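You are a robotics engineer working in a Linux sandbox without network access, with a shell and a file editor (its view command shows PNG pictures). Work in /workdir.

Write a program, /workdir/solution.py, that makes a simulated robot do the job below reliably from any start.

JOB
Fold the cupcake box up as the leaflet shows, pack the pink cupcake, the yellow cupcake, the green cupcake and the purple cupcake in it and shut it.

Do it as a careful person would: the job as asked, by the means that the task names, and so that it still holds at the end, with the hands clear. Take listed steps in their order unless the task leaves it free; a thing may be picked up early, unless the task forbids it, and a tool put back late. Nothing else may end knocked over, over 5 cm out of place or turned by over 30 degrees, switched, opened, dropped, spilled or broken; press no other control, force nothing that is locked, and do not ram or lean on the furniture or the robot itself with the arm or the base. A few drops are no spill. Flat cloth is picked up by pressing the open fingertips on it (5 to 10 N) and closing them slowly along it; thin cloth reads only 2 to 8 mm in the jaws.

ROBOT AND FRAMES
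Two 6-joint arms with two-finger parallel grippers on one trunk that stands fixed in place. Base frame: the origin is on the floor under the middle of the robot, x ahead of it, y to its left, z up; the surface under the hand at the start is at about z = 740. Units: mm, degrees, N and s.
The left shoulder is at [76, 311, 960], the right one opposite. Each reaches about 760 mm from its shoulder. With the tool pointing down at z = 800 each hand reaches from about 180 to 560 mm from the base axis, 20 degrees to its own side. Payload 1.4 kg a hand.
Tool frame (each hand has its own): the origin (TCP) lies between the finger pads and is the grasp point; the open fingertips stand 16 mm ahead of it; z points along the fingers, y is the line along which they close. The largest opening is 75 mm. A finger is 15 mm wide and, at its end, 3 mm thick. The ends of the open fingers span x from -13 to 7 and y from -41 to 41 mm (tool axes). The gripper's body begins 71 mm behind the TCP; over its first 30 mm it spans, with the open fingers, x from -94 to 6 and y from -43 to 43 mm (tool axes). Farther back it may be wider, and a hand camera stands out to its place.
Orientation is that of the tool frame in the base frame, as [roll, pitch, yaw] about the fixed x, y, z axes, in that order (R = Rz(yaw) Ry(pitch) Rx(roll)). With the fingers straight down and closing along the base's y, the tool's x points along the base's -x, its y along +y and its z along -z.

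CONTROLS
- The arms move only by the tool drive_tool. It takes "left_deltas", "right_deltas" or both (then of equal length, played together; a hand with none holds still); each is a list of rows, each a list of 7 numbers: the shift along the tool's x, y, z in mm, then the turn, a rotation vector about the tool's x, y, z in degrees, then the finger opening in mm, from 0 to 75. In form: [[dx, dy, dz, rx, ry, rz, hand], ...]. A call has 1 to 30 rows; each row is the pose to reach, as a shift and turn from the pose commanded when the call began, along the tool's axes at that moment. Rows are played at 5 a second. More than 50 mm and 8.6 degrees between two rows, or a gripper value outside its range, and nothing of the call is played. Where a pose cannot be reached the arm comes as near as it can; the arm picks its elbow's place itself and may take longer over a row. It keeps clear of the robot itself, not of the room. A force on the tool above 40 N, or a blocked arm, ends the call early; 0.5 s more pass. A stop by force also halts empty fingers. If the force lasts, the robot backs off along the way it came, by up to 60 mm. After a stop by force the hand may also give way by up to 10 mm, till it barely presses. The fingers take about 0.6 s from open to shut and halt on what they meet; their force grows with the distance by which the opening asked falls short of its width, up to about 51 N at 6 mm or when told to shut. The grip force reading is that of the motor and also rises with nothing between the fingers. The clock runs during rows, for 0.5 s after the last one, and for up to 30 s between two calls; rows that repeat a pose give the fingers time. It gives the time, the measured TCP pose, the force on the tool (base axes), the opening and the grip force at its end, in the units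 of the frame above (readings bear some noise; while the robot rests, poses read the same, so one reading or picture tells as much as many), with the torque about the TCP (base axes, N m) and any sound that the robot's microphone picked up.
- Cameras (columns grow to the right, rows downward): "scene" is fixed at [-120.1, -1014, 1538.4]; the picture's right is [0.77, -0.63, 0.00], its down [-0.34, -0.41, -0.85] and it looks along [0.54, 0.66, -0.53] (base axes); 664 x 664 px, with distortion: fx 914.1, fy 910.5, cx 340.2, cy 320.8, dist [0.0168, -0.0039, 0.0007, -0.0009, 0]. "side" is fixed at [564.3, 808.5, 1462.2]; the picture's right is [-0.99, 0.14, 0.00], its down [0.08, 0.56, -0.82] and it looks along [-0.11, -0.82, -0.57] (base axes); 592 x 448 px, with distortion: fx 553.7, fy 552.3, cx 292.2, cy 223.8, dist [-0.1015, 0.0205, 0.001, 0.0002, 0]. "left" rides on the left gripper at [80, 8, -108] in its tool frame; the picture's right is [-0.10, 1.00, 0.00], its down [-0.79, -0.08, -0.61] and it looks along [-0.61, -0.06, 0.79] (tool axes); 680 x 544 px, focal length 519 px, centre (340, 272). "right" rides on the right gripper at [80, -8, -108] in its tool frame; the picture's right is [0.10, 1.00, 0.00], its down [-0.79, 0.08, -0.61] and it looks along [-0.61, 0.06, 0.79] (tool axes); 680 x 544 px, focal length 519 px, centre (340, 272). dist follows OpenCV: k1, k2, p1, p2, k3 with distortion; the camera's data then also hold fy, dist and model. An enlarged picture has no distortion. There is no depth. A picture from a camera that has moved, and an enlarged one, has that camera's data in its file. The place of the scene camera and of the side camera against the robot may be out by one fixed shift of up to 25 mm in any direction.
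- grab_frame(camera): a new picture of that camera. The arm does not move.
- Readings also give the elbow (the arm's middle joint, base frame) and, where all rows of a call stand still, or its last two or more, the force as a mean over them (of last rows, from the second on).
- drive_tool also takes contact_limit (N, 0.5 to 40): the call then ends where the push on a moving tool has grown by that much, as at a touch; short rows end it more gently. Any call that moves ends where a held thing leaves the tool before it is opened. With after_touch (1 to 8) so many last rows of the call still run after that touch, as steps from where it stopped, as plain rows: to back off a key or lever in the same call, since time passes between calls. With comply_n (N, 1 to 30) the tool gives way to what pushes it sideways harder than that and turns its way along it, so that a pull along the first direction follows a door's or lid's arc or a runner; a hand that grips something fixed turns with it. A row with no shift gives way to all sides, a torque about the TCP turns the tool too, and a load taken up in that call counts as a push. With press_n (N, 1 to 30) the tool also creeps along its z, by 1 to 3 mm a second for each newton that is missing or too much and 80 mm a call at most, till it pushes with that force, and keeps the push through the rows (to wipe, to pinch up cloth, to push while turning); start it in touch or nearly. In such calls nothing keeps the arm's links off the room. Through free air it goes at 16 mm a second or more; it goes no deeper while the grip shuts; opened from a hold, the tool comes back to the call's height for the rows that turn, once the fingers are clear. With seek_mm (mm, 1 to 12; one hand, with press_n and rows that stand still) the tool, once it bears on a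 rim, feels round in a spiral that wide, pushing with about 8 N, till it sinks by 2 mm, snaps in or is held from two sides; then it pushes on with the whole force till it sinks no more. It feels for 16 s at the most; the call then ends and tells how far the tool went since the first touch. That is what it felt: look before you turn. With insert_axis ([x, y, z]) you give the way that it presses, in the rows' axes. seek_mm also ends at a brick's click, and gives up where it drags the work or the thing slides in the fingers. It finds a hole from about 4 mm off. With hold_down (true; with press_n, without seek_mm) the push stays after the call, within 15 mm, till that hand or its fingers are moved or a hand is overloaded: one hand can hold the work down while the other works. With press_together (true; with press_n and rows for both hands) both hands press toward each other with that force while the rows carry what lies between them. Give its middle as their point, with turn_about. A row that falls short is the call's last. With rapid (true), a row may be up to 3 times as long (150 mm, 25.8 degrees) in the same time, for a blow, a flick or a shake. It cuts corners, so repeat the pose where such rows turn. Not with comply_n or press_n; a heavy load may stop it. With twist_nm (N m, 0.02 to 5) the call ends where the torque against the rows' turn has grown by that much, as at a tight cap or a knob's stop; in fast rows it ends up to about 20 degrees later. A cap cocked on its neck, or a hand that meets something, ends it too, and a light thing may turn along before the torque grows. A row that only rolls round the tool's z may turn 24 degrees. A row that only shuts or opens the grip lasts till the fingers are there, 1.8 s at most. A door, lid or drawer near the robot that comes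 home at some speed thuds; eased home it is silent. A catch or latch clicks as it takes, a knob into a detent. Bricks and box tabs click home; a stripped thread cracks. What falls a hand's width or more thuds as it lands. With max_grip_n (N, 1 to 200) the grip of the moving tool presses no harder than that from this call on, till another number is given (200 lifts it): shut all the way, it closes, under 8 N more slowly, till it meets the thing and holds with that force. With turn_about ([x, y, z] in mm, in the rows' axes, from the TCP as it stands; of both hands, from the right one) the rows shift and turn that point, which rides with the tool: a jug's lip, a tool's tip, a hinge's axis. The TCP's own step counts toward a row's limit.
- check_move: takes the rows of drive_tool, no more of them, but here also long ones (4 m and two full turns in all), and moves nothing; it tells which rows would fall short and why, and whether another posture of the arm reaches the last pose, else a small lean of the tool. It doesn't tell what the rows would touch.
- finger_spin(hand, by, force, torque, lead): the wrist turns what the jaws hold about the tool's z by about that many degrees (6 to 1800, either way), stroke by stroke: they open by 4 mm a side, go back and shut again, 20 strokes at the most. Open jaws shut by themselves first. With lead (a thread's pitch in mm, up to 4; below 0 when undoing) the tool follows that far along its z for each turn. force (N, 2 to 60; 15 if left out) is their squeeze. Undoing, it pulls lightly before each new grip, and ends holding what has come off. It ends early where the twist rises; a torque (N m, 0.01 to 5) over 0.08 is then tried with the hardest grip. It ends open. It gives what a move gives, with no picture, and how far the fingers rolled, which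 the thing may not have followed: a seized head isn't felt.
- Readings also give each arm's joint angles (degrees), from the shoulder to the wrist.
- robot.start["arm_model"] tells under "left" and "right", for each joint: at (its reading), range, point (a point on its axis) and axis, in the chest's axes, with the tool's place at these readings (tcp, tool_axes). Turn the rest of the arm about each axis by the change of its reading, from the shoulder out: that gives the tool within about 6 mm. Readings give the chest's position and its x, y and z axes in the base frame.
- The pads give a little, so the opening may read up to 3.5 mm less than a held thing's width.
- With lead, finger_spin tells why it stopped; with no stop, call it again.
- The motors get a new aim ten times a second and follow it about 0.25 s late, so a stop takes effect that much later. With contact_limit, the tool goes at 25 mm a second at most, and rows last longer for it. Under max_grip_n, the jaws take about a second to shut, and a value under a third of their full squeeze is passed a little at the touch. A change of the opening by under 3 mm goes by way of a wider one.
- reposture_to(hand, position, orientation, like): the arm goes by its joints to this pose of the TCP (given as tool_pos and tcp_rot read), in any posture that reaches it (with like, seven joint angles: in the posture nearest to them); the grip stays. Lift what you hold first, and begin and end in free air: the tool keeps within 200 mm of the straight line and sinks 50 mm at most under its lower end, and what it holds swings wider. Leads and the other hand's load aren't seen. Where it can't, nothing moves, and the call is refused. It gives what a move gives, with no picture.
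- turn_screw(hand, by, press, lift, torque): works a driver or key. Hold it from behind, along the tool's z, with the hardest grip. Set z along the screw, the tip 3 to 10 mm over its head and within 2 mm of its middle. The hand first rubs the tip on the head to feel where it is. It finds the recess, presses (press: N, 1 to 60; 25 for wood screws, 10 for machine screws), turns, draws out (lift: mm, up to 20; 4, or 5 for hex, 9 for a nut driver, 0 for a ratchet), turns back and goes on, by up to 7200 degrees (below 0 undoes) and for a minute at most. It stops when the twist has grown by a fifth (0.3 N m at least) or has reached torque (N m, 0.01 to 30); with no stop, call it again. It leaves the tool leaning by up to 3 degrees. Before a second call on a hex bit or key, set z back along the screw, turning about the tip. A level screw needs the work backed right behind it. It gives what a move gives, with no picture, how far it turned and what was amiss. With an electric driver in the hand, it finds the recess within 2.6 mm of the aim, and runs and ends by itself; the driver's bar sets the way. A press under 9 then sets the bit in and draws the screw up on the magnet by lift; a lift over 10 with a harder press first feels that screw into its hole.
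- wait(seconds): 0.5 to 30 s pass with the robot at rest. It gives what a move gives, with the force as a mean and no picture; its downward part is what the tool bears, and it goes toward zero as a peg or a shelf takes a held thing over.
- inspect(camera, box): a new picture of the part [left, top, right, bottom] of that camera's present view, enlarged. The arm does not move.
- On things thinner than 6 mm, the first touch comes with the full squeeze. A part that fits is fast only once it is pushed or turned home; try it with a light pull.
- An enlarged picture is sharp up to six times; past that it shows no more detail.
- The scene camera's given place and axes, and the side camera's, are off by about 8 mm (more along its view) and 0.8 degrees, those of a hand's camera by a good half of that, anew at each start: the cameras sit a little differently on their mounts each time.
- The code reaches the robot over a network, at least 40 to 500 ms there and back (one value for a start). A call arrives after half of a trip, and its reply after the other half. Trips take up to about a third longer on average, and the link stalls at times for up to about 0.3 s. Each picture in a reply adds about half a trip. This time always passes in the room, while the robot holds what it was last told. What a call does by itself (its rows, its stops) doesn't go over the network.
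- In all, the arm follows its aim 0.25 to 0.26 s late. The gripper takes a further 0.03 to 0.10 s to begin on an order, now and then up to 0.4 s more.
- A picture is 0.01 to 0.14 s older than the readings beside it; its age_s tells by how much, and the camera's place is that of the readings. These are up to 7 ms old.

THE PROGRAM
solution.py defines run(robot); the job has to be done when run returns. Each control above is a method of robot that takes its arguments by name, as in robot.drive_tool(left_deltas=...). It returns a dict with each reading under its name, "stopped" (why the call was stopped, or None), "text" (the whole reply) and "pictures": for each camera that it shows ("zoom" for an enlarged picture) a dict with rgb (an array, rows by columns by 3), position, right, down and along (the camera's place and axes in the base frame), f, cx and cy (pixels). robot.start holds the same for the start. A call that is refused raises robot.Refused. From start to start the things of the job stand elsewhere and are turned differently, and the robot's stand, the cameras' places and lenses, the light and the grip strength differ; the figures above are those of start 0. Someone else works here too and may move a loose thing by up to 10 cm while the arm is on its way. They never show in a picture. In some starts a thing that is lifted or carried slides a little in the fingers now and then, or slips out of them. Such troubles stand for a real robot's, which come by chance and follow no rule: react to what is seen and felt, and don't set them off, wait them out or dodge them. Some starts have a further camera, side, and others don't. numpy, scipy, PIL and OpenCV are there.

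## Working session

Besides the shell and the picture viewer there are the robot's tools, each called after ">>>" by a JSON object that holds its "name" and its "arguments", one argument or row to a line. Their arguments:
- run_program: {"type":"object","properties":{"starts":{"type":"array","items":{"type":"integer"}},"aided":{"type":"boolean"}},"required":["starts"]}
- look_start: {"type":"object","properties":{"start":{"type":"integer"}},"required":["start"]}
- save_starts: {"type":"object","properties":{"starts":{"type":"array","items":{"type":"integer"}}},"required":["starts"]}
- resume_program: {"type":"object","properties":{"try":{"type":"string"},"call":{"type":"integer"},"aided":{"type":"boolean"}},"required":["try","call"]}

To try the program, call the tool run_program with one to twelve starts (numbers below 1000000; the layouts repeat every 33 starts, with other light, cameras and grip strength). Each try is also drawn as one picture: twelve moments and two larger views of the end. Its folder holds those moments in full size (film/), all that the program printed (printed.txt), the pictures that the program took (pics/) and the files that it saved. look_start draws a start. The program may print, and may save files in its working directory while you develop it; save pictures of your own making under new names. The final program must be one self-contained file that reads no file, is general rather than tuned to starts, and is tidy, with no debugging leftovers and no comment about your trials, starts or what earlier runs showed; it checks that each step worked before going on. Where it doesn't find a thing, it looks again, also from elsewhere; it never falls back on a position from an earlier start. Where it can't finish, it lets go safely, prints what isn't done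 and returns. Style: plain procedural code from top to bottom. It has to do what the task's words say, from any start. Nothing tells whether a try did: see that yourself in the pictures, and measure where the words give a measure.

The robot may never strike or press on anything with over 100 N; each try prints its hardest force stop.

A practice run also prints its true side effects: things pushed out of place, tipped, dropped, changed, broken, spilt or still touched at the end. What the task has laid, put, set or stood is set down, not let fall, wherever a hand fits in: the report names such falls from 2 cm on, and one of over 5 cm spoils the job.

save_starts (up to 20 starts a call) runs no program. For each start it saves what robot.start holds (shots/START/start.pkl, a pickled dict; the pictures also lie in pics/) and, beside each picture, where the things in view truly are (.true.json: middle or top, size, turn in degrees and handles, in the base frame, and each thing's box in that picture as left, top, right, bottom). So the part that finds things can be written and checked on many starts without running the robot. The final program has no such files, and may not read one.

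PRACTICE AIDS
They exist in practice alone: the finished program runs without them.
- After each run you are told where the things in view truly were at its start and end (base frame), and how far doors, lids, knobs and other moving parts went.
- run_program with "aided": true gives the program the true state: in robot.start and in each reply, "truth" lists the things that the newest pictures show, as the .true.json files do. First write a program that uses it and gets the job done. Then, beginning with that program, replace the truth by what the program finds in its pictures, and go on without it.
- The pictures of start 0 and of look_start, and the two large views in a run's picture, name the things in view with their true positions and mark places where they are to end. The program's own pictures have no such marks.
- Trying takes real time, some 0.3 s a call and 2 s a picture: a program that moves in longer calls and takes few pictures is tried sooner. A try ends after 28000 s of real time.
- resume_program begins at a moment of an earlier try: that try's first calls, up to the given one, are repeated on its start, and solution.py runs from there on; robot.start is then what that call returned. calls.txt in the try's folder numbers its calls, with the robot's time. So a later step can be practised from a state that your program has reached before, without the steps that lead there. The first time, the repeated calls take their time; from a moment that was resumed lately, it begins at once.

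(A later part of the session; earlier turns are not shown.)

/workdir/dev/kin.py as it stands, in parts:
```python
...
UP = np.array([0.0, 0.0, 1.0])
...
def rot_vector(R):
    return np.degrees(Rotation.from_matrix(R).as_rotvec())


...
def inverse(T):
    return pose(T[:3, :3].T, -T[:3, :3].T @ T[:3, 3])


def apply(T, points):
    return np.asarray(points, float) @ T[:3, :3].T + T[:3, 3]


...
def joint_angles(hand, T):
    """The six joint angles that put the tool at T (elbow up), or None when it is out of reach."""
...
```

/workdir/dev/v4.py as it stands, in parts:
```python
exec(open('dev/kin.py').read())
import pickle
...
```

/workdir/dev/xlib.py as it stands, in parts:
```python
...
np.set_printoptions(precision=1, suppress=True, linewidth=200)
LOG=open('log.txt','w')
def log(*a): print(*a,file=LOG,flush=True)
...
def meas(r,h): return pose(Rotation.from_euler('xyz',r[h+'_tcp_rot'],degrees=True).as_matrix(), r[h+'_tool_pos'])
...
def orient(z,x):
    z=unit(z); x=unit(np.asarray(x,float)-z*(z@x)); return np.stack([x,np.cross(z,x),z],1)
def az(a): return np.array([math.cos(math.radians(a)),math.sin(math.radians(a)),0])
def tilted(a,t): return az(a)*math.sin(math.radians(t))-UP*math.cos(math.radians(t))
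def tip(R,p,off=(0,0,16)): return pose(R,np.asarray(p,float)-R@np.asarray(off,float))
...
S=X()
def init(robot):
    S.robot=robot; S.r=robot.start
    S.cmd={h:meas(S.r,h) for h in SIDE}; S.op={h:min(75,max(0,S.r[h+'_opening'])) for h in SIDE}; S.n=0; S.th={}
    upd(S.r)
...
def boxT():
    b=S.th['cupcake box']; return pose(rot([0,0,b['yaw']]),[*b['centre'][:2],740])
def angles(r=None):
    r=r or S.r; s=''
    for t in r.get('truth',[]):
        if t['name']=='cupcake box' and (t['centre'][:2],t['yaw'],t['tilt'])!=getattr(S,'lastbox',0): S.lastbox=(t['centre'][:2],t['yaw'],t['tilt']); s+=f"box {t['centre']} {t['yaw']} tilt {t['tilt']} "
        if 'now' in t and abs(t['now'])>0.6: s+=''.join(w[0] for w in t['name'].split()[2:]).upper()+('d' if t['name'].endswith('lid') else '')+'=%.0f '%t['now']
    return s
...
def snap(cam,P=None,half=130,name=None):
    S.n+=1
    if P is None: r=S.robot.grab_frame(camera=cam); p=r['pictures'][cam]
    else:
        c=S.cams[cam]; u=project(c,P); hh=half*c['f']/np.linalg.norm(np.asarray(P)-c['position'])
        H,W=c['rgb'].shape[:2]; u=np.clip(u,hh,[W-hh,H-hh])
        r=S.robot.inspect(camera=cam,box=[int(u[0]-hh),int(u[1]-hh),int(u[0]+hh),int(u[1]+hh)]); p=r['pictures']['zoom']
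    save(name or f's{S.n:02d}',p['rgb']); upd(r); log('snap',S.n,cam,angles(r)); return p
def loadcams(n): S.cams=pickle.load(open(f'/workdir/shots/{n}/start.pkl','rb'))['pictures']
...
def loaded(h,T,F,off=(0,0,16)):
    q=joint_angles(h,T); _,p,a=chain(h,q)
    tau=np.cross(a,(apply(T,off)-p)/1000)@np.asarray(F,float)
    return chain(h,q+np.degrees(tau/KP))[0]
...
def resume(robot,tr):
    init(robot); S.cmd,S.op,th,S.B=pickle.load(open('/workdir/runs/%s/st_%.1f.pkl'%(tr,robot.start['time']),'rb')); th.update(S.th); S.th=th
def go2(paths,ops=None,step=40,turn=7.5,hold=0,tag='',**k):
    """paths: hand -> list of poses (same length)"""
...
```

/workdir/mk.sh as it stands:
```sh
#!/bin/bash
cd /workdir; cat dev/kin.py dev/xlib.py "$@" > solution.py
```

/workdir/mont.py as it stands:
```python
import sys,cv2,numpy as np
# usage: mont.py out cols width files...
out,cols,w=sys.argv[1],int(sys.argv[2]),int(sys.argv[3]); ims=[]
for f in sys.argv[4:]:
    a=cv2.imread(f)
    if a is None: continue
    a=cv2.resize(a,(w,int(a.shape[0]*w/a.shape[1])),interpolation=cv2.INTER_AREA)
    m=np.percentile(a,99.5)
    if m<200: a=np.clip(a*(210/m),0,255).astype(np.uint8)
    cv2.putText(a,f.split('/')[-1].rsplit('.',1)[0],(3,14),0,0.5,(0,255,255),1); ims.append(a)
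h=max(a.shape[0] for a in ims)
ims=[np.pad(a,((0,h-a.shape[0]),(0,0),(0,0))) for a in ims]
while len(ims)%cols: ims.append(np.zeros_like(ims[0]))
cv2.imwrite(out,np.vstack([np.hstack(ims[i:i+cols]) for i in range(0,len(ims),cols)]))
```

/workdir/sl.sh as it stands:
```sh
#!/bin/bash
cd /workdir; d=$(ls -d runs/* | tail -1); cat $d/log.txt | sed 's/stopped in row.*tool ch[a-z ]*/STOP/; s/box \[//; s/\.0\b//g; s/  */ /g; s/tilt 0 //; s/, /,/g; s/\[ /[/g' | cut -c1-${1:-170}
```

>>> {"name": "resume_program", "arguments": {
  "try": "013_start12",
  "call": 9,
  "aided": true
}}

```text
start 12: the program crashed; ended at 19 s after 1 calls; force stops 0; side effects: cake box is still touched; picture: runs/016_start12/film.png
truly, at the start (base frame, mm): cupcake box middle [460.0, -31.0, 741.0], turned -169.0 degrees; pink cupcake middle [489.0, 248.0, 761.0], turned -169.0 degrees; cupcake box inside top [460.0, -33.0, 743.0], turned -169.0 degrees; yellow cupcake middle [649.0, 124.0, 761.0], turned 170.0 degrees; green cupcake middle [346.0, 222.0, 761.0], turned 104.0 degrees; purple cupcake middle [311.0, 138.0, 761.0], turned -167.0 degrees; cupcake box right side middle [359.0, -50.0, 741.0], turned to -0.0 degrees (shut 90.0, open 0.0); cupcake box right front ear middle [339.0, 55.0, 741.0], turned to -0.0 degrees (shut 90.0, open 0.0); cupcake box right back ear middle [379.0, -156.0, 741.0], turned to 0.0 degrees (shut 90.0, open 0.0); cupcake box front wall middle [440.0, 75.0, 741.0], turned to -0.0 degrees (shut 90.0, open 0.0); cupcake box wall top middle [434.0, 105.0, 741.0], turned to -0.0 degrees (shut 90.0, open 0.0); cupcake box inner wall middle [428.0, 134.0, 741.0], turned to -0.0 degrees (shut 90.0, open 0.0); cupcake box back wall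 middle [480.0, -137.0, 741.0], turned to -0.0 degrees (shut 90.0, open 0.0); cupcake box right lid wing middle [409.0, -259.0, 741.0], turned to 0.0 degrees (shut 90.0, open 0.0); cupcake box left side middle [561.0, -12.0, 741.0], turned to -0.0 degrees (shut 90.0, open 0.0); cupcake box left front ear middle [541.0, 94.0, 741.0], turned to -0.0 degrees (shut 90.0, open 0.0)
truly, at the end (base frame, mm): cupcake box middle [462.0, -32.0, 741.0], turned -170.0 degrees; pink cupcake middle [489.0, 248.0, 761.0], turned -169.0 degrees; cupcake box inside top [462.0, -34.0, 743.0], turned -170.0 degrees; yellow cupcake middle [649.0, 124.0, 761.0], turned 170.0 degrees; green cupcake middle [346.0, 222.0, 761.0], turned 104.0 degrees; purple cupcake middle [311.0, 138.0, 761.0], turned -167.0 degrees; cupcake box right side middle [360.0, -51.0, 742.0], turned to 0.0 degrees (shut 90.0, open 0.0); cupcake box left side middle [563.0, -14.0, 742.0], turned to 0.0 degrees (shut 90.0, open 0.0); cupcake box front wall middle [442.0, 74.0, 742.0], turned to 0.0 degrees (shut 90.0, open 0.0); cupcake box left front ear middle [543.0, 92.0, 742.0], turned to 0.0 degrees (shut 90.0, open 0.0); cupcake box right back ear middle [380.0, -157.0, 742.0], turned to 0.0 degrees (shut 90.0, open 0.0); cupcake box wall top middle [437.0, 104.0, 742.0], turned to -0.0 degrees (shut 90.0, open 0.0); cupcake box right front ear middle [341.0, 55.0, 742.0], turned to 0.0 degrees (shut 90.0, open 0.0); cupcake box inner wall middle [431.0, 133.0, 742.0], turned to -0.0 degrees (shut 90.0, open 0.0); cupcake box back wall middle [481.0, -139.0, 741.0], turned to 0.0 degrees (shut 90.0, open 0.0); cupcake box left back ear middle [583.0, -119.0, 742.0], turned to 0.0 degrees (shut 90.0, open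 0.0)
truly, parts that move: cupcake box right side turns from 90 (shut) to 0 (open) degrees: -0 at the start, -0 to -0 on the way, 0 at the end; cupcake box right front ear turns from 90 (shut) to 0 (open) degrees: -0 at the start, -0 to -0 on the way, 0 at the end; cupcake box right back ear turns from 90 (shut) to 0 (open) degrees: 0 at the start, 0 to 0 on the way, 0 at the end; cupcake box front wall turns from 90 (shut) to 0 (open) degrees: -0 at the start, -0 to -0 on the way, 0 at the end; cupcake box wall top turns from 90 (shut) to 0 (open) degrees: -0 at the start, -0 to -0 on the way, -0 at the end; cupcake box inner wall turns from 90 (shut) to 0 (open) degrees: -0 at the start, -0 to -0 on the way, -0 at the end; cupcake box back wall turns from 90 (shut) to 0 (open) degrees: -0 at the start, -0 to -0 on the way, 0 at the end; cupcake box right lid wing turns from 90 (shut) to 0 (open) degrees: 0 at the start, 0 to 0 on the way, 0 at the end
Traceback (most recent call last):
  File "solution.py", line 233, in run
    go2({'right':[P(130,0,-f,-2) for f in (4,7,10,12)],'left':[H(f) for f in (3,6,9,11)]},hold=1)
    ~~~^^^^^^^^^^^^^^^^^^^^^^^^^^^^^^^^^^^^^^^^^^^^^^^^^^^^^^^^^^^^^^^^^^^^^^^^^^^^^^^^^^^^^^^^^^
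  File "solution.py", line 220, in go2
    if r['stopped']: log('STOP',r['stopped']); raise RuntimeError(r['stopped'])
                                               ^^^^^^^^^^^^^^^^^^^^^^^^^^^^^^^^
RuntimeError: stopped in row 5 (left hand): the arm was blocked (hand on something outside); the commanded pose is now the measured one
```

```bash
cd /workdir; ./sl.sh
```

```text
STOP stopped in row 5 (left hand): the arm was blocked (hand on something outside); the commanded pose is now the measured one
```

```bash
cd /workdir; cat > /tmp/a.py <<'EOF'
exec(open('dev/kin.py').read()); exec(open('dev/xlib.py').read().replace("open('log.txt','w')","None"))
cmd,op,th,B=pickle.load(open('runs/013_start12/st_17.4.pkl','rb'))
b=lambda *p: apply(B,p); d=lambda *v: B[:3,:3]@np.array(v,float)
RL=orient(tilted(-60,25),az(180)); TL=tip(RL,b(-38,-38,-5))
def show(h,T,F):
    C=loaded(h,T,F); print(h,F.round(1),'dp',np.linalg.norm(C[:3,3]-T[:3,3]).round(),'dR',np.linalg.norm(rot_vector(T[:3,:3].T@C[:3,:3])).round(1),joint_angles(h,C)-joint_angles(h,T))
for F in [(0,0,-25),(6,0,-28),(9,0,-28),(11,0,-28)]: show('left',TL,d(*F))
R=orient(-UP*math.cos(math.radians(15))+d(-1,0,0)*math.sin(math.radians(15)),d(0,1,0))
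for F in [(-11,0,4),(-12,0,-2)]: show('right',tip(R,b(130,0,7)),d(*F))
EOF
python3 /tmp/a.py
```

```text
left [  0.   0. -25.] dp 142.0 dR 22.8 [ 0.   8.8  4.9  7.7  8.7 -2.4]
left [ -5.9  -1.1 -28. ] dp 187.0 dR 32.8 [ 1.6 10.6  6.7 15.3  5.5 -2.4]
left [ -8.8  -1.7 -28. ] dp 202.0 dR 36.9 [ 2.3 11.   7.3 18.6  3.4 -2.3]
left [-10.8  -2.1 -28. ] dp 212.0 dR 39.7 [ 2.9 11.3  7.8 20.8  1.9 -2.2]
right [10.8  2.1  4. ] dp 93.0 dR 19.0 [ -1.5  -2.2  -3.1 -12.3   8.   -3. ]
right [11.8  2.3 -2. ] dp 81.0 dR 17.0 [ -1.6  -0.9  -2.5 -12.7   6.5  -2.8]
```

```bash
cd /workdir
cat > dev/e5.py <<'EOF'
def run(robot):
    init(robot); loadcams(12); B=S.B=boxT(); b=lambda *p: apply(B,p); d=lambda *v: B[:3,:3]@np.array(v,float)
    h='right'
    def Rt(phi): # hand leans inward (-x) by phi
        return orient(-UP*math.cos(math.radians(phi))+d(1,0,0)*math.sin(math.radians(phi)),d(0,-1,0))
    sy=np.sign(Rt(0)[:,1]@d(1,0,0)); thumb=lambda w:(0,-sy*w/2,16); outer=lambda w:(0,sy*w/2,16)
    go2({h:[tip(Rt(0),b(63,0,120),thumb(75)),tip(Rt(0),b(63,0,30),thumb(75))]},hold=1)
    snap(h)
    zs=[]
    for phi,off,x in ((-8,outer(75),138),(4,thumb(75),63)):
        T=tip(Rt(phi),b(x,0,3),off)
        go2({h:[tip(Rt(phi),b(x,0,15),off),T]+[loaded(h,T,[0,0,-f],off) for f in (5,10)]},hold=1)
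        z=apply(inverse(B)@meas(S.r,h),off); zs.append(z[2]); log(z, rot_vector(Rt(phi).T@meas(S.r,h)[:3,:3]))
        go2({h:[loaded(h,T,[0,0,-f],off) for f in (15,20)]},hold=1)
        z=apply(inverse(B)@meas(S.r,h),off); log(z, rot_vector(Rt(phi).T@meas(S.r,h)[:3,:3]))
        go2({h:[T,tip(Rt(phi),b(x,0,15),off)]},tag=None)
    level=math.degrees((zs[0]-zs[1])/75); log('level',level)
    T=tip(Rt(level),b(63,0,zs[1]),thumb(75))
    go2({h:[tip(Rt(level),b(63,0,15),thumb(75)),T]+[loaded(h,T,[0,0,-f],(0,0,16)) for f in (8,16,24)]},hold=1)
    snap(h)
    go2({h:[S.cmd[h]]},{h:0},hold=6,max_grip_n=12); log(S.r['right_gripper_force'])
    snap(h)
    w0=S.r[h+'_opening']; p=apply(meas(S.r,h),thumb(w0)); a=w0-53
    for group in ((3,6),(10,15),(20,25),(30,35),(40,45)):
        Ts=[]
        for phi in group:
            s=math.radians(phi); w=a*math.cos(s)+math.sqrt(53**2-(a*math.sin(s))**2)
            Ts.append(loaded(h,tip(Rt(level+phi),p,thumb(w)),[0,0,-24],thumb(w+15)))
        go2({h:Ts}); log(S.r['right_gripper_force'])
    snap(h)
    go2({h:[tip(Rt(level+phi),p+[0,0,2],thumb(w))]},{h:75},hold=2)
    r=robot.wait(seconds=3); log(angles(r))
EOF
./mk.sh dev/e5.py
```

```text
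(no output)
```

>>> {"name": "run_program", "arguments": {
  "starts": [12],
  "aided": true
}}

```text
start 12: the program crashed; ended at 26 s after 16 calls; force stops 0; side effects: cake box is still touched; picture: runs/017_start12/film.png
truly, at the start (base frame, mm): cupcake box middle [460.0, -31.0, 741.0], turned -169.0 degrees; pink cupcake middle [489.0, 248.0, 761.0], turned -169.0 degrees; cupcake box inside top [460.0, -33.0, 743.0], turned -169.0 degrees; yellow cupcake middle [649.0, 124.0, 761.0], turned 170.0 degrees; green cupcake middle [346.0, 222.0, 761.0], turned 104.0 degrees; purple cupcake middle [311.0, 138.0, 761.0], turned -167.0 degrees; cupcake box right side middle [359.0, -50.0, 741.0], turned to -0.0 degrees (shut 90.0, open 0.0); cupcake box right front ear middle [339.0, 55.0, 741.0], turned to -0.0 degrees (shut 90.0, open 0.0); cupcake box right back ear middle [379.0, -156.0, 741.0], turned to 0.0 degrees (shut 90.0, open 0.0); cupcake box front wall middle [440.0, 75.0, 741.0], turned to -0.0 degrees (shut 90.0, open 0.0); cupcake box wall top middle [434.0, 105.0, 741.0], turned to -0.0 degrees (shut 90.0, open 0.0); cupcake box inner wall middle [428.0, 134.0, 741.0], turned to -0.0 degrees (shut 90.0, open 0.0); cupcake box back wall middle [480.0, -137.0, 741.0], turned to -0.0 degrees (shut 90.0, open 0.0); cupcake box right lid wing middle [409.0, -259.0, 741.0], turned to 0.0 degrees (shut 90.0, open 0.0); cupcake box left side middle [561.0, -12.0, 741.0], turned to -0.0 degrees (shut 90.0, open 0.0); cupcake box left front ear middle [541.0, 94.0, 741.0], turned to -0.0 degrees (shut 90.0, open 0.0)
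truly, at the end (base frame, mm): cupcake box middle [446.0, -35.0, 741.0], turned -169.0 degrees; pink cupcake middle [489.0, 248.0, 761.0], turned -169.0 degrees; cupcake box inside top [446.0, -37.0, 743.0], turned -169.0 degrees; yellow cupcake middle [649.0, 124.0, 761.0], turned 170.0 degrees; green cupcake middle [346.0, 222.0, 761.0], turned 104.0 degrees; purple cupcake middle [311.0, 138.0, 761.0], turned -167.0 degrees; cupcake box right side middle [344.0, -54.0, 742.0], turned to 0.3 degrees (shut 90.0, open 0.0); cupcake box right back ear middle [364.0, -160.0, 742.0], turned to 0.1 degrees (shut 90.0, open 0.0); cupcake box back wall middle [466.0, -142.0, 741.0], turned to 0.1 degrees (shut 90.0, open 0.0); cupcake box right front ear middle [324.0, 51.0, 742.0], turned to 0.0 degrees (shut 90.0, open 0.0); cupcake box front wall middle [425.0, 71.0, 742.0], turned to 0.1 degrees (shut 90.0, open 0.0); cupcake box left side middle [547.0, -16.0, 742.0], turned to 0.0 degrees (shut 90.0, open 0.0); cupcake box wall top middle [420.0, 100.0, 742.0], turned to -0.0 degrees (shut 90.0, open 0.0); cupcake box left back ear middle [567.0, -122.0, 742.0], turned to 0.1 degrees (shut 90.0, open 0.0); cupcake box inner wall middle [414.0, 129.0, 742.0], turned to -0.0 degrees (shut 90.0, open 0.0); cupcake box left front ear middle [527.0, 90.0, 742.0], turned to -0.0 degrees (shut 90.0, open 0.0)
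truly, parts that move: cupcake box right side turns from 90 (shut) to 0 (open) degrees: -0 at the start, -0 to 0.3 on the way, 0.3 at the end; cupcake box right front ear turns from 90 (shut) to 0 (open) degrees: -0 at the start, -0 to -0 on the way, 0 at the end; cupcake box right back ear turns from 90 (shut) to 0 (open) degrees: 0 at the start, 0 to 0.1 on the way, 0.1 at the end; cupcake box front wall turns from 90 (shut) to 0 (open) degrees: -0 at the start, -0 to 0.1 on the way, 0.1 at the end; cupcake box wall top turns from 90 (shut) to 0 (open) degrees: -0 at the start, -0 to -0 on the way, -0 at the end; cupcake box inner wall turns from 90 (shut) to 0 (open) degrees: -0 at the start, -0 to -0 on the way, -0 at the end; cupcake box back wall turns from 90 (shut) to 0 (open) degrees: -0 at the start, -0 to 0.1 on the way, 0.1 at the end; cupcake box right lid wing turns from 90 (shut) to 0 (open) degrees: 0 at the start, 0 to 0.1 on the way, 0.1 at the end
Traceback (most recent call last):
  File "solution.py", line 254, in run
    Ts.append(loaded(h,tip(Rt(level+phi),p,thumb(w)),[0,0,-24],thumb(w+15)))
              ~~~~~~^^^^^^^^^^^^^^^^^^^^^^^^^^^^^^^^^^^^^^^^^^^^^^^^^^^^^^^
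  File "solution.py", line 186, in loaded
    q=joint_angles(h,T); _,p,a=chain(h,q)
                               ~~~~~^^^^^
  File "solution.py", line 84, in chain
    azimuth = math.radians(-s * q[0])
                                ~^^^
TypeError: 'NoneType' object is not subscriptable
```

```bash
cd /workdir; ./sl.sh
```

```text
 t4 r [100.4 -1. 34.3] F [-0.2 1.1 0.1] 75 460,-31,741] -169 
snap 1 right 
 t6 r [104.9 3.5 5.4] F [-0.1 -0.6 -9.3] 74.9 
[142. 3.6 0.7] [0.7 -0.8 -0.2]
 t7 r [106.2 3.5 4. ] F [0.3 0.6 -17.8] 74.9 
[143.4 3.6 -0.6] [0.9 -0.9 -0.2]
 t10 r [103.4 1.7 7.2] F [-0.8 0.2 -9.2] 75.1 
[66. 1.7 4.3] [0.5 -0.5 0. ]
 t11 r [105.4 1.2 5.2] F [-0. 0.5 -20.1] 75 
[68. 1.1 2. ] [0.9 -0.7 -0.1]
level -2.781556098124314
 t14 r [107.4 4.1 0.4] F [-1.6 -1.3 -24.4] 74.7 
snap 2 right 
 t21 r [101.6 3. 1. ] F [-2.5 -0.8 -23.8] 64.2 459,-31,741] -169 
10.9
snap 3 right 
 t22 r [97.6 3.2 1. ] F [1.6 0.3 -21.2] 44.8 456,-32,741] -169 
0.1
 t24 r [89.7 5.3 0.1] F [3.3 1. -17.5] 17.5 450,-34,741] -169 
0
 t25 r [83.3 5.1 -2.4] F [2.6 0.1 -15.4] 0.2 446,-35,741] -169 
0.1
 t26 r [81.9 4.9 -5.1] F [1.7 -0.3 -15.9] 0.2 
0.2
```

```bash
cd /workdir; python3 mont.py pics/m.png 3 660 runs/017_start12/s0[123].jpg
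```

```text
(no output)
```

View /workdir/pics/m.png

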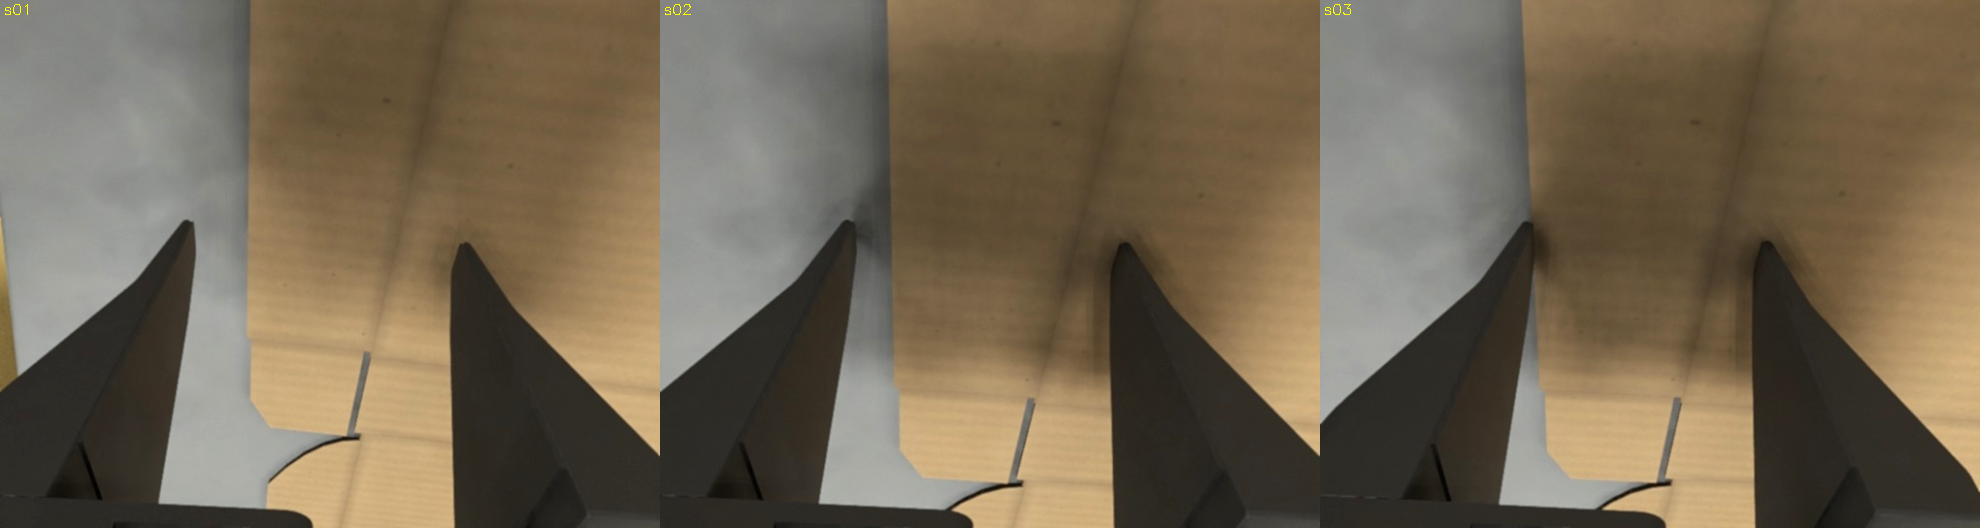

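```bash
cd /workdir; cat runs/017_start12/calls.txt | tr '\n' ';'; cat > dev/e6.py <<'EOF'
def run(robot):
    resume(robot,'017_start12'); loadcams(12); B=S.B; b=lambda *p: apply(B,p); d=lambda *v: B[:3,:3]@np.array(v,float)
    h='right'
    def Rt(phi): # hand leans inward (-x) by phi
        return orient(-UP*math.cos(math.radians(phi))+d(1,0,0)*math.sin(math.radians(phi)),d(0,-1,0))
    sy=np.sign(Rt(0)[:,1]@d(1,0,0)); thumb=lambda w:(0,-sy*w/2,16); outer=lambda w:(0,sy*w/2,16)
    level=-2.8
    w=S.r[h+'_opening']; p=apply(meas(S.r,h),thumb(w)); p[2]=744
    go2({h:[loaded(h,tip(Rt(level-1),p,thumb(w)),[0,0,-28],(0,0,16))]},hold=3,max_grip_n=20); log(S.r['right_gripper_force'])
    for phi in (0,1,2,3,4,5,7,9,12,15,20):
        w=S.r[h+'_opening']
        go2({h:[loaded(h,tip(Rt(level+phi),p,thumb(w)),[0,0,-28],thumb(w-25))]}); log(phi,S.r['right_gripper_force'],S.th['right side']['now'],apply(inverse(B)@meas(S.r,h),outer(w)),apply(inverse(B)@meas(S.r,h),thumb(w)))
        if S.r[h+'_opening']<50: break
EOF
./mk.sh dev/e6.py
```

```text
1 3.6 s drive_tool;2 3.7 s grab_frame;3 5.5 s drive_tool;4 6.7 s drive_tool;5 7.9 s drive_tool;6 9.7 s drive_tool;7 10.8 s drive_tool;8 12.0 s drive_tool;9 13.8 s drive_tool;10 13.8 s grab_frame;11 20.6 s drive_tool;12 20.7 s grab_frame;13 22.4 s drive_tool;14 24.3 s drive_tool;15 25.3 s drive_tool;16 26.3 s drive_tool;
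```

>>> {"name": "resume_program", "arguments": {
  "try": "017_start12",
  "call": 11,
  "aided": true
}}

```text
start 12: the program ran to its end; ended at 28 s after 8 calls; force stops 0; side effects: cake box is still touched; picture: runs/018_start12/film.png
truly, at the start (base frame, mm): cupcake box middle [460.0, -31.0, 741.0], turned -169.0 degrees; pink cupcake middle [489.0, 248.0, 761.0], turned -169.0 degrees; cupcake box inside top [460.0, -33.0, 743.0], turned -169.0 degrees; yellow cupcake middle [649.0, 124.0, 761.0], turned 170.0 degrees; green cupcake middle [346.0, 222.0, 761.0], turned 104.0 degrees; purple cupcake middle [311.0, 138.0, 761.0], turned -167.0 degrees; cupcake box right side middle [359.0, -50.0, 741.0], turned to -0.0 degrees (shut 90.0, open 0.0); cupcake box right front ear middle [339.0, 55.0, 741.0], turned to -0.0 degrees (shut 90.0, open 0.0); cupcake box right back ear middle [379.0, -156.0, 741.0], turned to 0.0 degrees (shut 90.0, open 0.0); cupcake box front wall middle [440.0, 75.0, 741.0], turned to -0.0 degrees (shut 90.0, open 0.0); cupcake box wall top middle [434.0, 105.0, 741.0], turned to -0.0 degrees (shut 90.0, open 0.0); cupcake box inner wall middle [428.0, 134.0, 741.0], turned to -0.0 degrees (shut 90.0, open 0.0); cupcake box back wall middle [480.0, -137.0, 741.0], turned to -0.0 degrees (shut 90.0, open 0.0); cupcake box right lid wing middle [409.0, -259.0, 741.0], turned to 0.0 degrees (shut 90.0, open 0.0); cupcake box left side middle [561.0, -12.0, 741.0], turned to -0.0 degrees (shut 90.0, open 0.0); cupcake box left front ear middle [541.0, 94.0, 741.0], turned to -0.0 degrees (shut 90.0, open 0.0)
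truly, at the end (base frame, mm): cupcake box middle [458.0, -32.0, 741.0], turned -169.0 degrees; pink cupcake middle [489.0, 248.0, 761.0], turned -169.0 degrees; cupcake box inside top [459.0, -33.0, 743.0], turned -169.0 degrees; yellow cupcake middle [649.0, 124.0, 761.0], turned 170.0 degrees; green cupcake middle [346.0, 222.0, 761.0], turned 104.0 degrees; purple cupcake middle [311.0, 138.0, 761.0], turned -167.0 degrees; cupcake box right side middle [357.0, -51.0, 742.0], turned to 0.8 degrees (shut 90.0, open 0.0); cupcake box right back ear middle [377.0, -156.0, 742.0], turned to 0.1 degrees (shut 90.0, open 0.0); cupcake box right front ear middle [337.0, 55.0, 742.0], turned to 0.0 degrees (shut 90.0, open 0.0); cupcake box back wall middle [478.0, -138.0, 741.0], turned to 0.1 degrees (shut 90.0, open 0.0); cupcake box front wall middle [438.0, 75.0, 742.0], turned to 0.0 degrees (shut 90.0, open 0.0); cupcake box wall top middle [433.0, 104.0, 742.0], turned to -0.0 degrees (shut 90.0, open 0.0); cupcake box left side middle [560.0, -12.0, 742.0], turned to -0.0 degrees (shut 90.0, open 0.0); cupcake box inner wall middle [427.0, 133.0, 742.0], turned to -0.0 degrees (shut 90.0, open 0.0); cupcake box right lid wing middle [407.0, -260.0, 742.0], turned to 0.0 degrees (shut 90.0, open 0.0); cupcake box left back ear middle [579.0, -118.0, 742.0], turned to 0.0 degrees (shut 90.0, open 0.0)
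truly, parts that move: cupcake box right side turns from 90 (shut) to 0 (open) degrees: -0 at the start, -0 to 5.6 on the way, 0.8 at the end; cupcake box right front ear turns from 90 (shut) to 0 (open) degrees: -0 at the start, -0 to -0 on the way, 0 at the end; cupcake box right back ear turns from 90 (shut) to 0 (open) degrees: 0 at the start, 0 to 0.1 on the way, 0.1 at the end; cupcake box front wall turns from 90 (shut) to 0 (open) degrees: -0 at the start, -0 to -0 on the way, 0 at the end; cupcake box wall top turns from 90 (shut) to 0 (open) degrees: -0 at the start, -0 to -0 on the way, -0 at the end; cupcake box inner wall turns from 90 (shut) to 0 (open) degrees: -0 at the start, -0 to -0 on the way, -0 at the end; cupcake box back wall turns from 90 (shut) to 0 (open) degrees: -0 at the start, -0 to 0.1 on the way, 0.1 at the end; cupcake box right lid wing turns from 90 (shut) to 0 (open) degrees: 0 at the start, 0 to 0 on the way, 0 at the end
```

```bash
cd /workdir; ./sl.sh
```

```text
 t22 r [104.1 4.3 -1.9] F [0.1 -0.1 -26.4] 64.2 459,-31,741] -169 
16.3
 t23 r [106.1 5.1 -4.7] F [-0.2 -0.1 -24.8] 64 RS=1 
0 16.8 0.9 [138.1 5.2 -5.9] [74. 4.9 -3.5]
 t24 r [105.8 5.2 -3.9] F [0.2 1.4 -24.2] 63.9 RS=2 
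1 16.4 2.3 [137.8 5.3 -4.5] [73.8 5. -3.3]
 t25 r [105.8 5.3 -3.8] F [-1. 0.4 -25. ] 63.9 RS=3 
2 16.7 3.1 [137.7 5.4 -4.1] [73.8 5.2 -3.5]
 t26 r [105. 5.4 -2.2] F [-1.5 0.2 -24.3] 63.9 RS=5 
3 16.2 4.6 [136.9 5.5 -1.9] [73. 5.3 -2.5]
 t26 r [104.5 5.2 -1.5] F [-0.6 -0.2 -25.5] 63.6 RS=6 
4 16.9 5.6 [136.5 5.3 -0.8] [72.6 5.1 -2.2]
 t27 r [101.5 4.3 -0.6] F [-0.7 -0.2 -25.8] 57.5 RS=1 
5 0.1 0.8 [133.3 4.4 0.5] [69.7 4.2 -1.7]
 t28 r [95.2 4.7 0.3] F [-0.3 -0.5 -26.2] 45 458,-32,741] -169 RS=1 
7 0 0.8 [123.9 4.6 1.7] [66.4 4.7 -1.1]
```

```bash
cd /workdir; cat > dev/e6.py <<'EOF'
def run(robot):
    resume(robot,'017_start12'); loadcams(12); B=S.B; b=lambda *p: apply(B,p); d=lambda *v: B[:3,:3]@np.array(v,float)
    h='right'
    def Rt(phi): # hand leans inward (-x) by phi
        return orient(-UP*math.cos(math.radians(phi))+d(1,0,0)*math.sin(math.radians(phi)),d(0,-1,0))
    sy=np.sign(Rt(0)[:,1]@d(1,0,0)); thumb=lambda w:(0,-sy*w/2,16); outer=lambda w:(0,sy*w/2,16)
    level=-2.8
    w=S.r[h+'_opening']; p=apply(meas(S.r,h),thumb(w)); p[2]=744
    go2({h:[loaded(h,tip(Rt(level-1),p,thumb(w)),[0,0,-28],(0,0,16))]},hold=1,max_grip_n=20); log(S.r['right_gripper_force'])
    go2({h:[loaded(h,tip(Rt(level+phi),p,thumb(w)),[0,0,-28],thumb(w-25)) for phi in (7,14,21,28)]},turn=8.5); log(S.r['right_gripper_force'])
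    go2({h:[tip(Rt(level+phi),p+[0,0,2],thumb(w)) for phi in (28,)]},{h:75},hold=2)
    r=robot.wait(seconds=3); log(angles(r))
EOF
./mk.sh dev/e6.py
```

```text
(no output)
```

>>> {"name": "resume_program", "arguments": {
  "try": "017_start12",
  "call": 11,
  "aided": true
}}

```text
start 12: the program ran to its end; ended at 28 s after 4 calls; force stops 0; side effects: none; picture: runs/019_start12/film.png
truly, at the start (base frame, mm): cupcake box middle [460.0, -31.0, 741.0], turned -169.0 degrees; pink cupcake middle [489.0, 248.0, 761.0], turned -169.0 degrees; cupcake box inside top [460.0, -33.0, 743.0], turned -169.0 degrees; yellow cupcake middle [649.0, 124.0, 761.0], turned 170.0 degrees; green cupcake middle [346.0, 222.0, 761.0], turned 104.0 degrees; purple cupcake middle [311.0, 138.0, 761.0], turned -167.0 degrees; cupcake box right side middle [359.0, -50.0, 741.0], turned to -0.0 degrees (shut 90.0, open 0.0); cupcake box right front ear middle [339.0, 55.0, 741.0], turned to -0.0 degrees (shut 90.0, open 0.0); cupcake box right back ear middle [379.0, -156.0, 741.0], turned to 0.0 degrees (shut 90.0, open 0.0); cupcake box front wall middle [440.0, 75.0, 741.0], turned to -0.0 degrees (shut 90.0, open 0.0); cupcake box wall top middle [434.0, 105.0, 741.0], turned to -0.0 degrees (shut 90.0, open 0.0); cupcake box inner wall middle [428.0, 134.0, 741.0], turned to -0.0 degrees (shut 90.0, open 0.0); cupcake box back wall middle [480.0, -137.0, 741.0], turned to -0.0 degrees (shut 90.0, open 0.0); cupcake box right lid wing middle [409.0, -259.0, 741.0], turned to 0.0 degrees (shut 90.0, open 0.0); cupcake box left side middle [561.0, -12.0, 741.0], turned to -0.0 degrees (shut 90.0, open 0.0); cupcake box left front ear middle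 [541.0, 94.0, 741.0], turned to -0.0 degrees (shut 90.0, open 0.0)
truly, at the end (base frame, mm): cupcake box middle [458.0, -32.0, 741.0], turned -169.0 degrees; pink cupcake middle [489.0, 248.0, 761.0], turned -169.0 degrees; cupcake box inside top [459.0, -33.0, 743.0], turned -169.0 degrees; yellow cupcake middle [649.0, 124.0, 761.0], turned 170.0 degrees; green cupcake middle [346.0, 222.0, 761.0], turned 104.0 degrees; purple cupcake middle [311.0, 138.0, 761.0], turned -167.0 degrees; cupcake box right side middle [357.0, -51.0, 742.0], turned to 0.3 degrees (shut 90.0, open 0.0); cupcake box right back ear middle [377.0, -156.0, 742.0], turned to 0.1 degrees (shut 90.0, open 0.0); cupcake box right front ear middle [337.0, 55.0, 742.0], turned to 0.0 degrees (shut 90.0, open 0.0); cupcake box back wall middle [479.0, -138.0, 742.0], turned to 0.1 degrees (shut 90.0, open 0.0); cupcake box front wall middle [438.0, 75.0, 742.0], turned to 0.1 degrees (shut 90.0, open 0.0); cupcake box wall top middle [433.0, 104.0, 742.0], turned to -0.0 degrees (shut 90.0, open 0.0); cupcake box left side middle [560.0, -12.0, 741.0], turned to -0.0 degrees (shut 90.0, open 0.0); cupcake box inner wall middle [427.0, 133.0, 742.0], turned to -0.0 degrees (shut 90.0, open 0.0); cupcake box right lid wing middle [408.0, -260.0, 742.0], turned to 0.0 degrees (shut 90.0, open 0.0); cupcake box left back ear middle [580.0, -118.0, 742.0], turned to 0.0 degrees (shut 90.0, open 0.0)
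truly, parts that move: cupcake box right side turns from 90 (shut) to 0 (open) degrees: -0 at the start, -0 to 0.3 on the way, 0.3 at the end; cupcake box right front ear turns from 90 (shut) to 0 (open) degrees: -0 at the start, -0 to -0 on the way, 0 at the end; cupcake box right back ear turns from 90 (shut) to 0 (open) degrees: 0 at the start, 0 to 0.1 on the way, 0.1 at the end; cupcake box front wall turns from 90 (shut) to 0 (open) degrees: -0 at the start, -0 to 0.1 on the way, 0.1 at the end; cupcake box wall top turns from 90 (shut) to 0 (open) degrees: -0 at the start, -0 to -0 on the way, -0 at the end; cupcake box inner wall turns from 90 (shut) to 0 (open) degrees: -0 at the start, -0 to -0 on the way, -0 at the end; cupcake box back wall turns from 90 (shut) to 0 (open) degrees: -0 at the start, -0 to 0.1 on the way, 0.1 at the end; cupcake box right lid wing turns from 90 (shut) to 0 (open) degrees: 0 at the start, 0 to 0 on the way, 0 at the end
```

```bash
cd /workdir; ./sl.sh
```

```text
 t22 r [104.3 4.3 -2. ] F [0. 0.2 -25.8] 64.2 459,-31,741] -169 
16.5
 t23 r [89.6 5.3 5.8] F [0.3 -1.3 -24.2] 49.1 
0
 t25 r [101. 2.8 21.4] F [-1.8 -1.2 -0.8] 74.9 458,-32,741] -169 
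```

```bash
cd /workdir
python3 - <<'EOF'
import json,glob
for n in range(20):
    th={}
    for f in glob.glob(f'shots/{n}/pics/*.true.json'):
        for t in json.load(open(f))['things']: th[t['name']]=t
    b=th.get('cupcake box'); print(n,b and [int(v) for v in b['centre'][:2]],b and b['yaw'],[[int(v) for v in t['centre'][:2]] for k,t in th.items() if k.endswith('cupcake')],'side' if glob.glob(f'shots/{n}/pics/*side.png') else '')
EOF
cat topv.py
```

```text
0 [473, -168] -163.0 [[511, 173], [498, 83], [591, 31], [621, 151]] side
1 [524, -277] 143.0 [[457, -34], [528, -52], [622, 226], [637, 50]] side
2 [401, -193] 148.0 [[380, 91], [308, 167], [492, 58], [455, 141]] side
3 [392, -222] -179.0 [[472, 23], [594, 226], [550, -39], [374, 137]] side
4 [532, -214] 167.0 [[487, 117], [640, 244], [624, 85], [463, 33]] side
5 [370, -254] 121.0 [[360, 31], [566, 182], [521, 47], [704, -49]] side
6 [556, -204] 59.0 [[592, 140], [487, 340], [442, 246], [644, 220]] side
7 [436, -179] -175.0 [[341, 163], [513, 73], [424, 92], [460, 274]] side
8 [433, -192] -142.0 [[421, 324], [562, 154], [618, 295], [464, 68]] side
9 [437, -223] 178.0 [[456, 33], [350, 187], [349, 94], [472, 194]] side
10 [413, -6] 173.0 [[633, 80], [400, 282], [640, 235], [444, 352]] side
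11 [463, -190] -46.0 [[566, 160], [456, 47], [460, 240], [745, 196]] side
12 [460, -31] -169.0 [[489, 248], [649, 124], [346, 222], [311, 138]] side
13 [327, -137] 161.0 [[248, 98], [375, 232], [290, 171], [385, 315]] side
14 [387, -210] 124.0 [[539, 68], [625, 101], [453, 82], [594, 205]] side
15 [426, -211] -171.0 [[546, 260], [504, 112], [577, -22], [585, 97]] side
16 [340, -202] -57.0 [[680, 144], [366, 39], [558, 85], [708, 2]] side
17 [514, -206] 180.0 [[394, 130], [497, 181], [556, 54], [664, 95]] side
18 [398, -260] -53.0 [[501, 172], [528, 71], [387, 30], [680, 39]] side
19 [367, -119] -167.0 [[401, 106], [296, 183], [505, 77], [370, 189]] side
import pickle, json, glob, numpy as np, os, cv2
def project(c,P):
    P=np.asarray(P,float); d=P-np.array(c['position'])
    z=d@np.array(c['along']); x=d@np.array(c['right'])/z; y=d@np.array(c['down'])/z
    if 'dist' in c:
        k1,k2,p1,p2,k3=c['dist']; r2=np.minimum(x*x+y*y,1.5); g=1+k1*r2+k2*r2*r2+k3*r2**3
        x,y=x*g+2*p1*x*y+p2*(r2+2*x*x), y*g+p1*(r2+2*y*y)+2*p2*x*y
    u=c['f']*x+c['cx']; v=c.get('fy',c['f'])*y+c['cy']
    u=np.where(z>1,u,-1e4)
    return np.stack([u,v],-1)
def top(c,res=3.0,x0=100,x1=1000,y0=-700,y1=500,z=741):
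    X,Y=np.meshgrid(np.arange(x1,x0,-res),np.arange(y1,y0,-res),indexing='ij')
    uv=project(c,np.stack([X,Y,np.full_like(X,z)],-1)).astype(np.float32)
    return cv2.remap(c['rgb'],uv[...,0],uv[...,1],cv2.INTER_LINEAR)
if __name__=='__main__':
    tiles=[]
    for s in range(20):
        st = pickle.load(open(f'shots/{s}/start.pkl','rb'))
        a=top(st['pictures']['scene']); b=top(st['pictures']['side'])
        m=a.sum(-1)==0; a[m]=b[m]
        f=lambda x,y:(int((500-y)/3),int((1000-x)/3))
        for y in (300,-300): cv2.circle(a,f(60,y),int(560/3),(255,0,0),1)
        cv2.drawMarker(a,f(400,0),(0,255,0),cv2.MARKER_CROSS,8)
        cv2.putText(a,str(s),(5,20),0,0.7,(255,255,0),2)
        tiles.append(a)
    W=np.vstack([np.hstack(tiles[i*4:i*4+4]) for i in range(5)])
    cv2.imwrite('pics/top.png',W[...,::-1])
```

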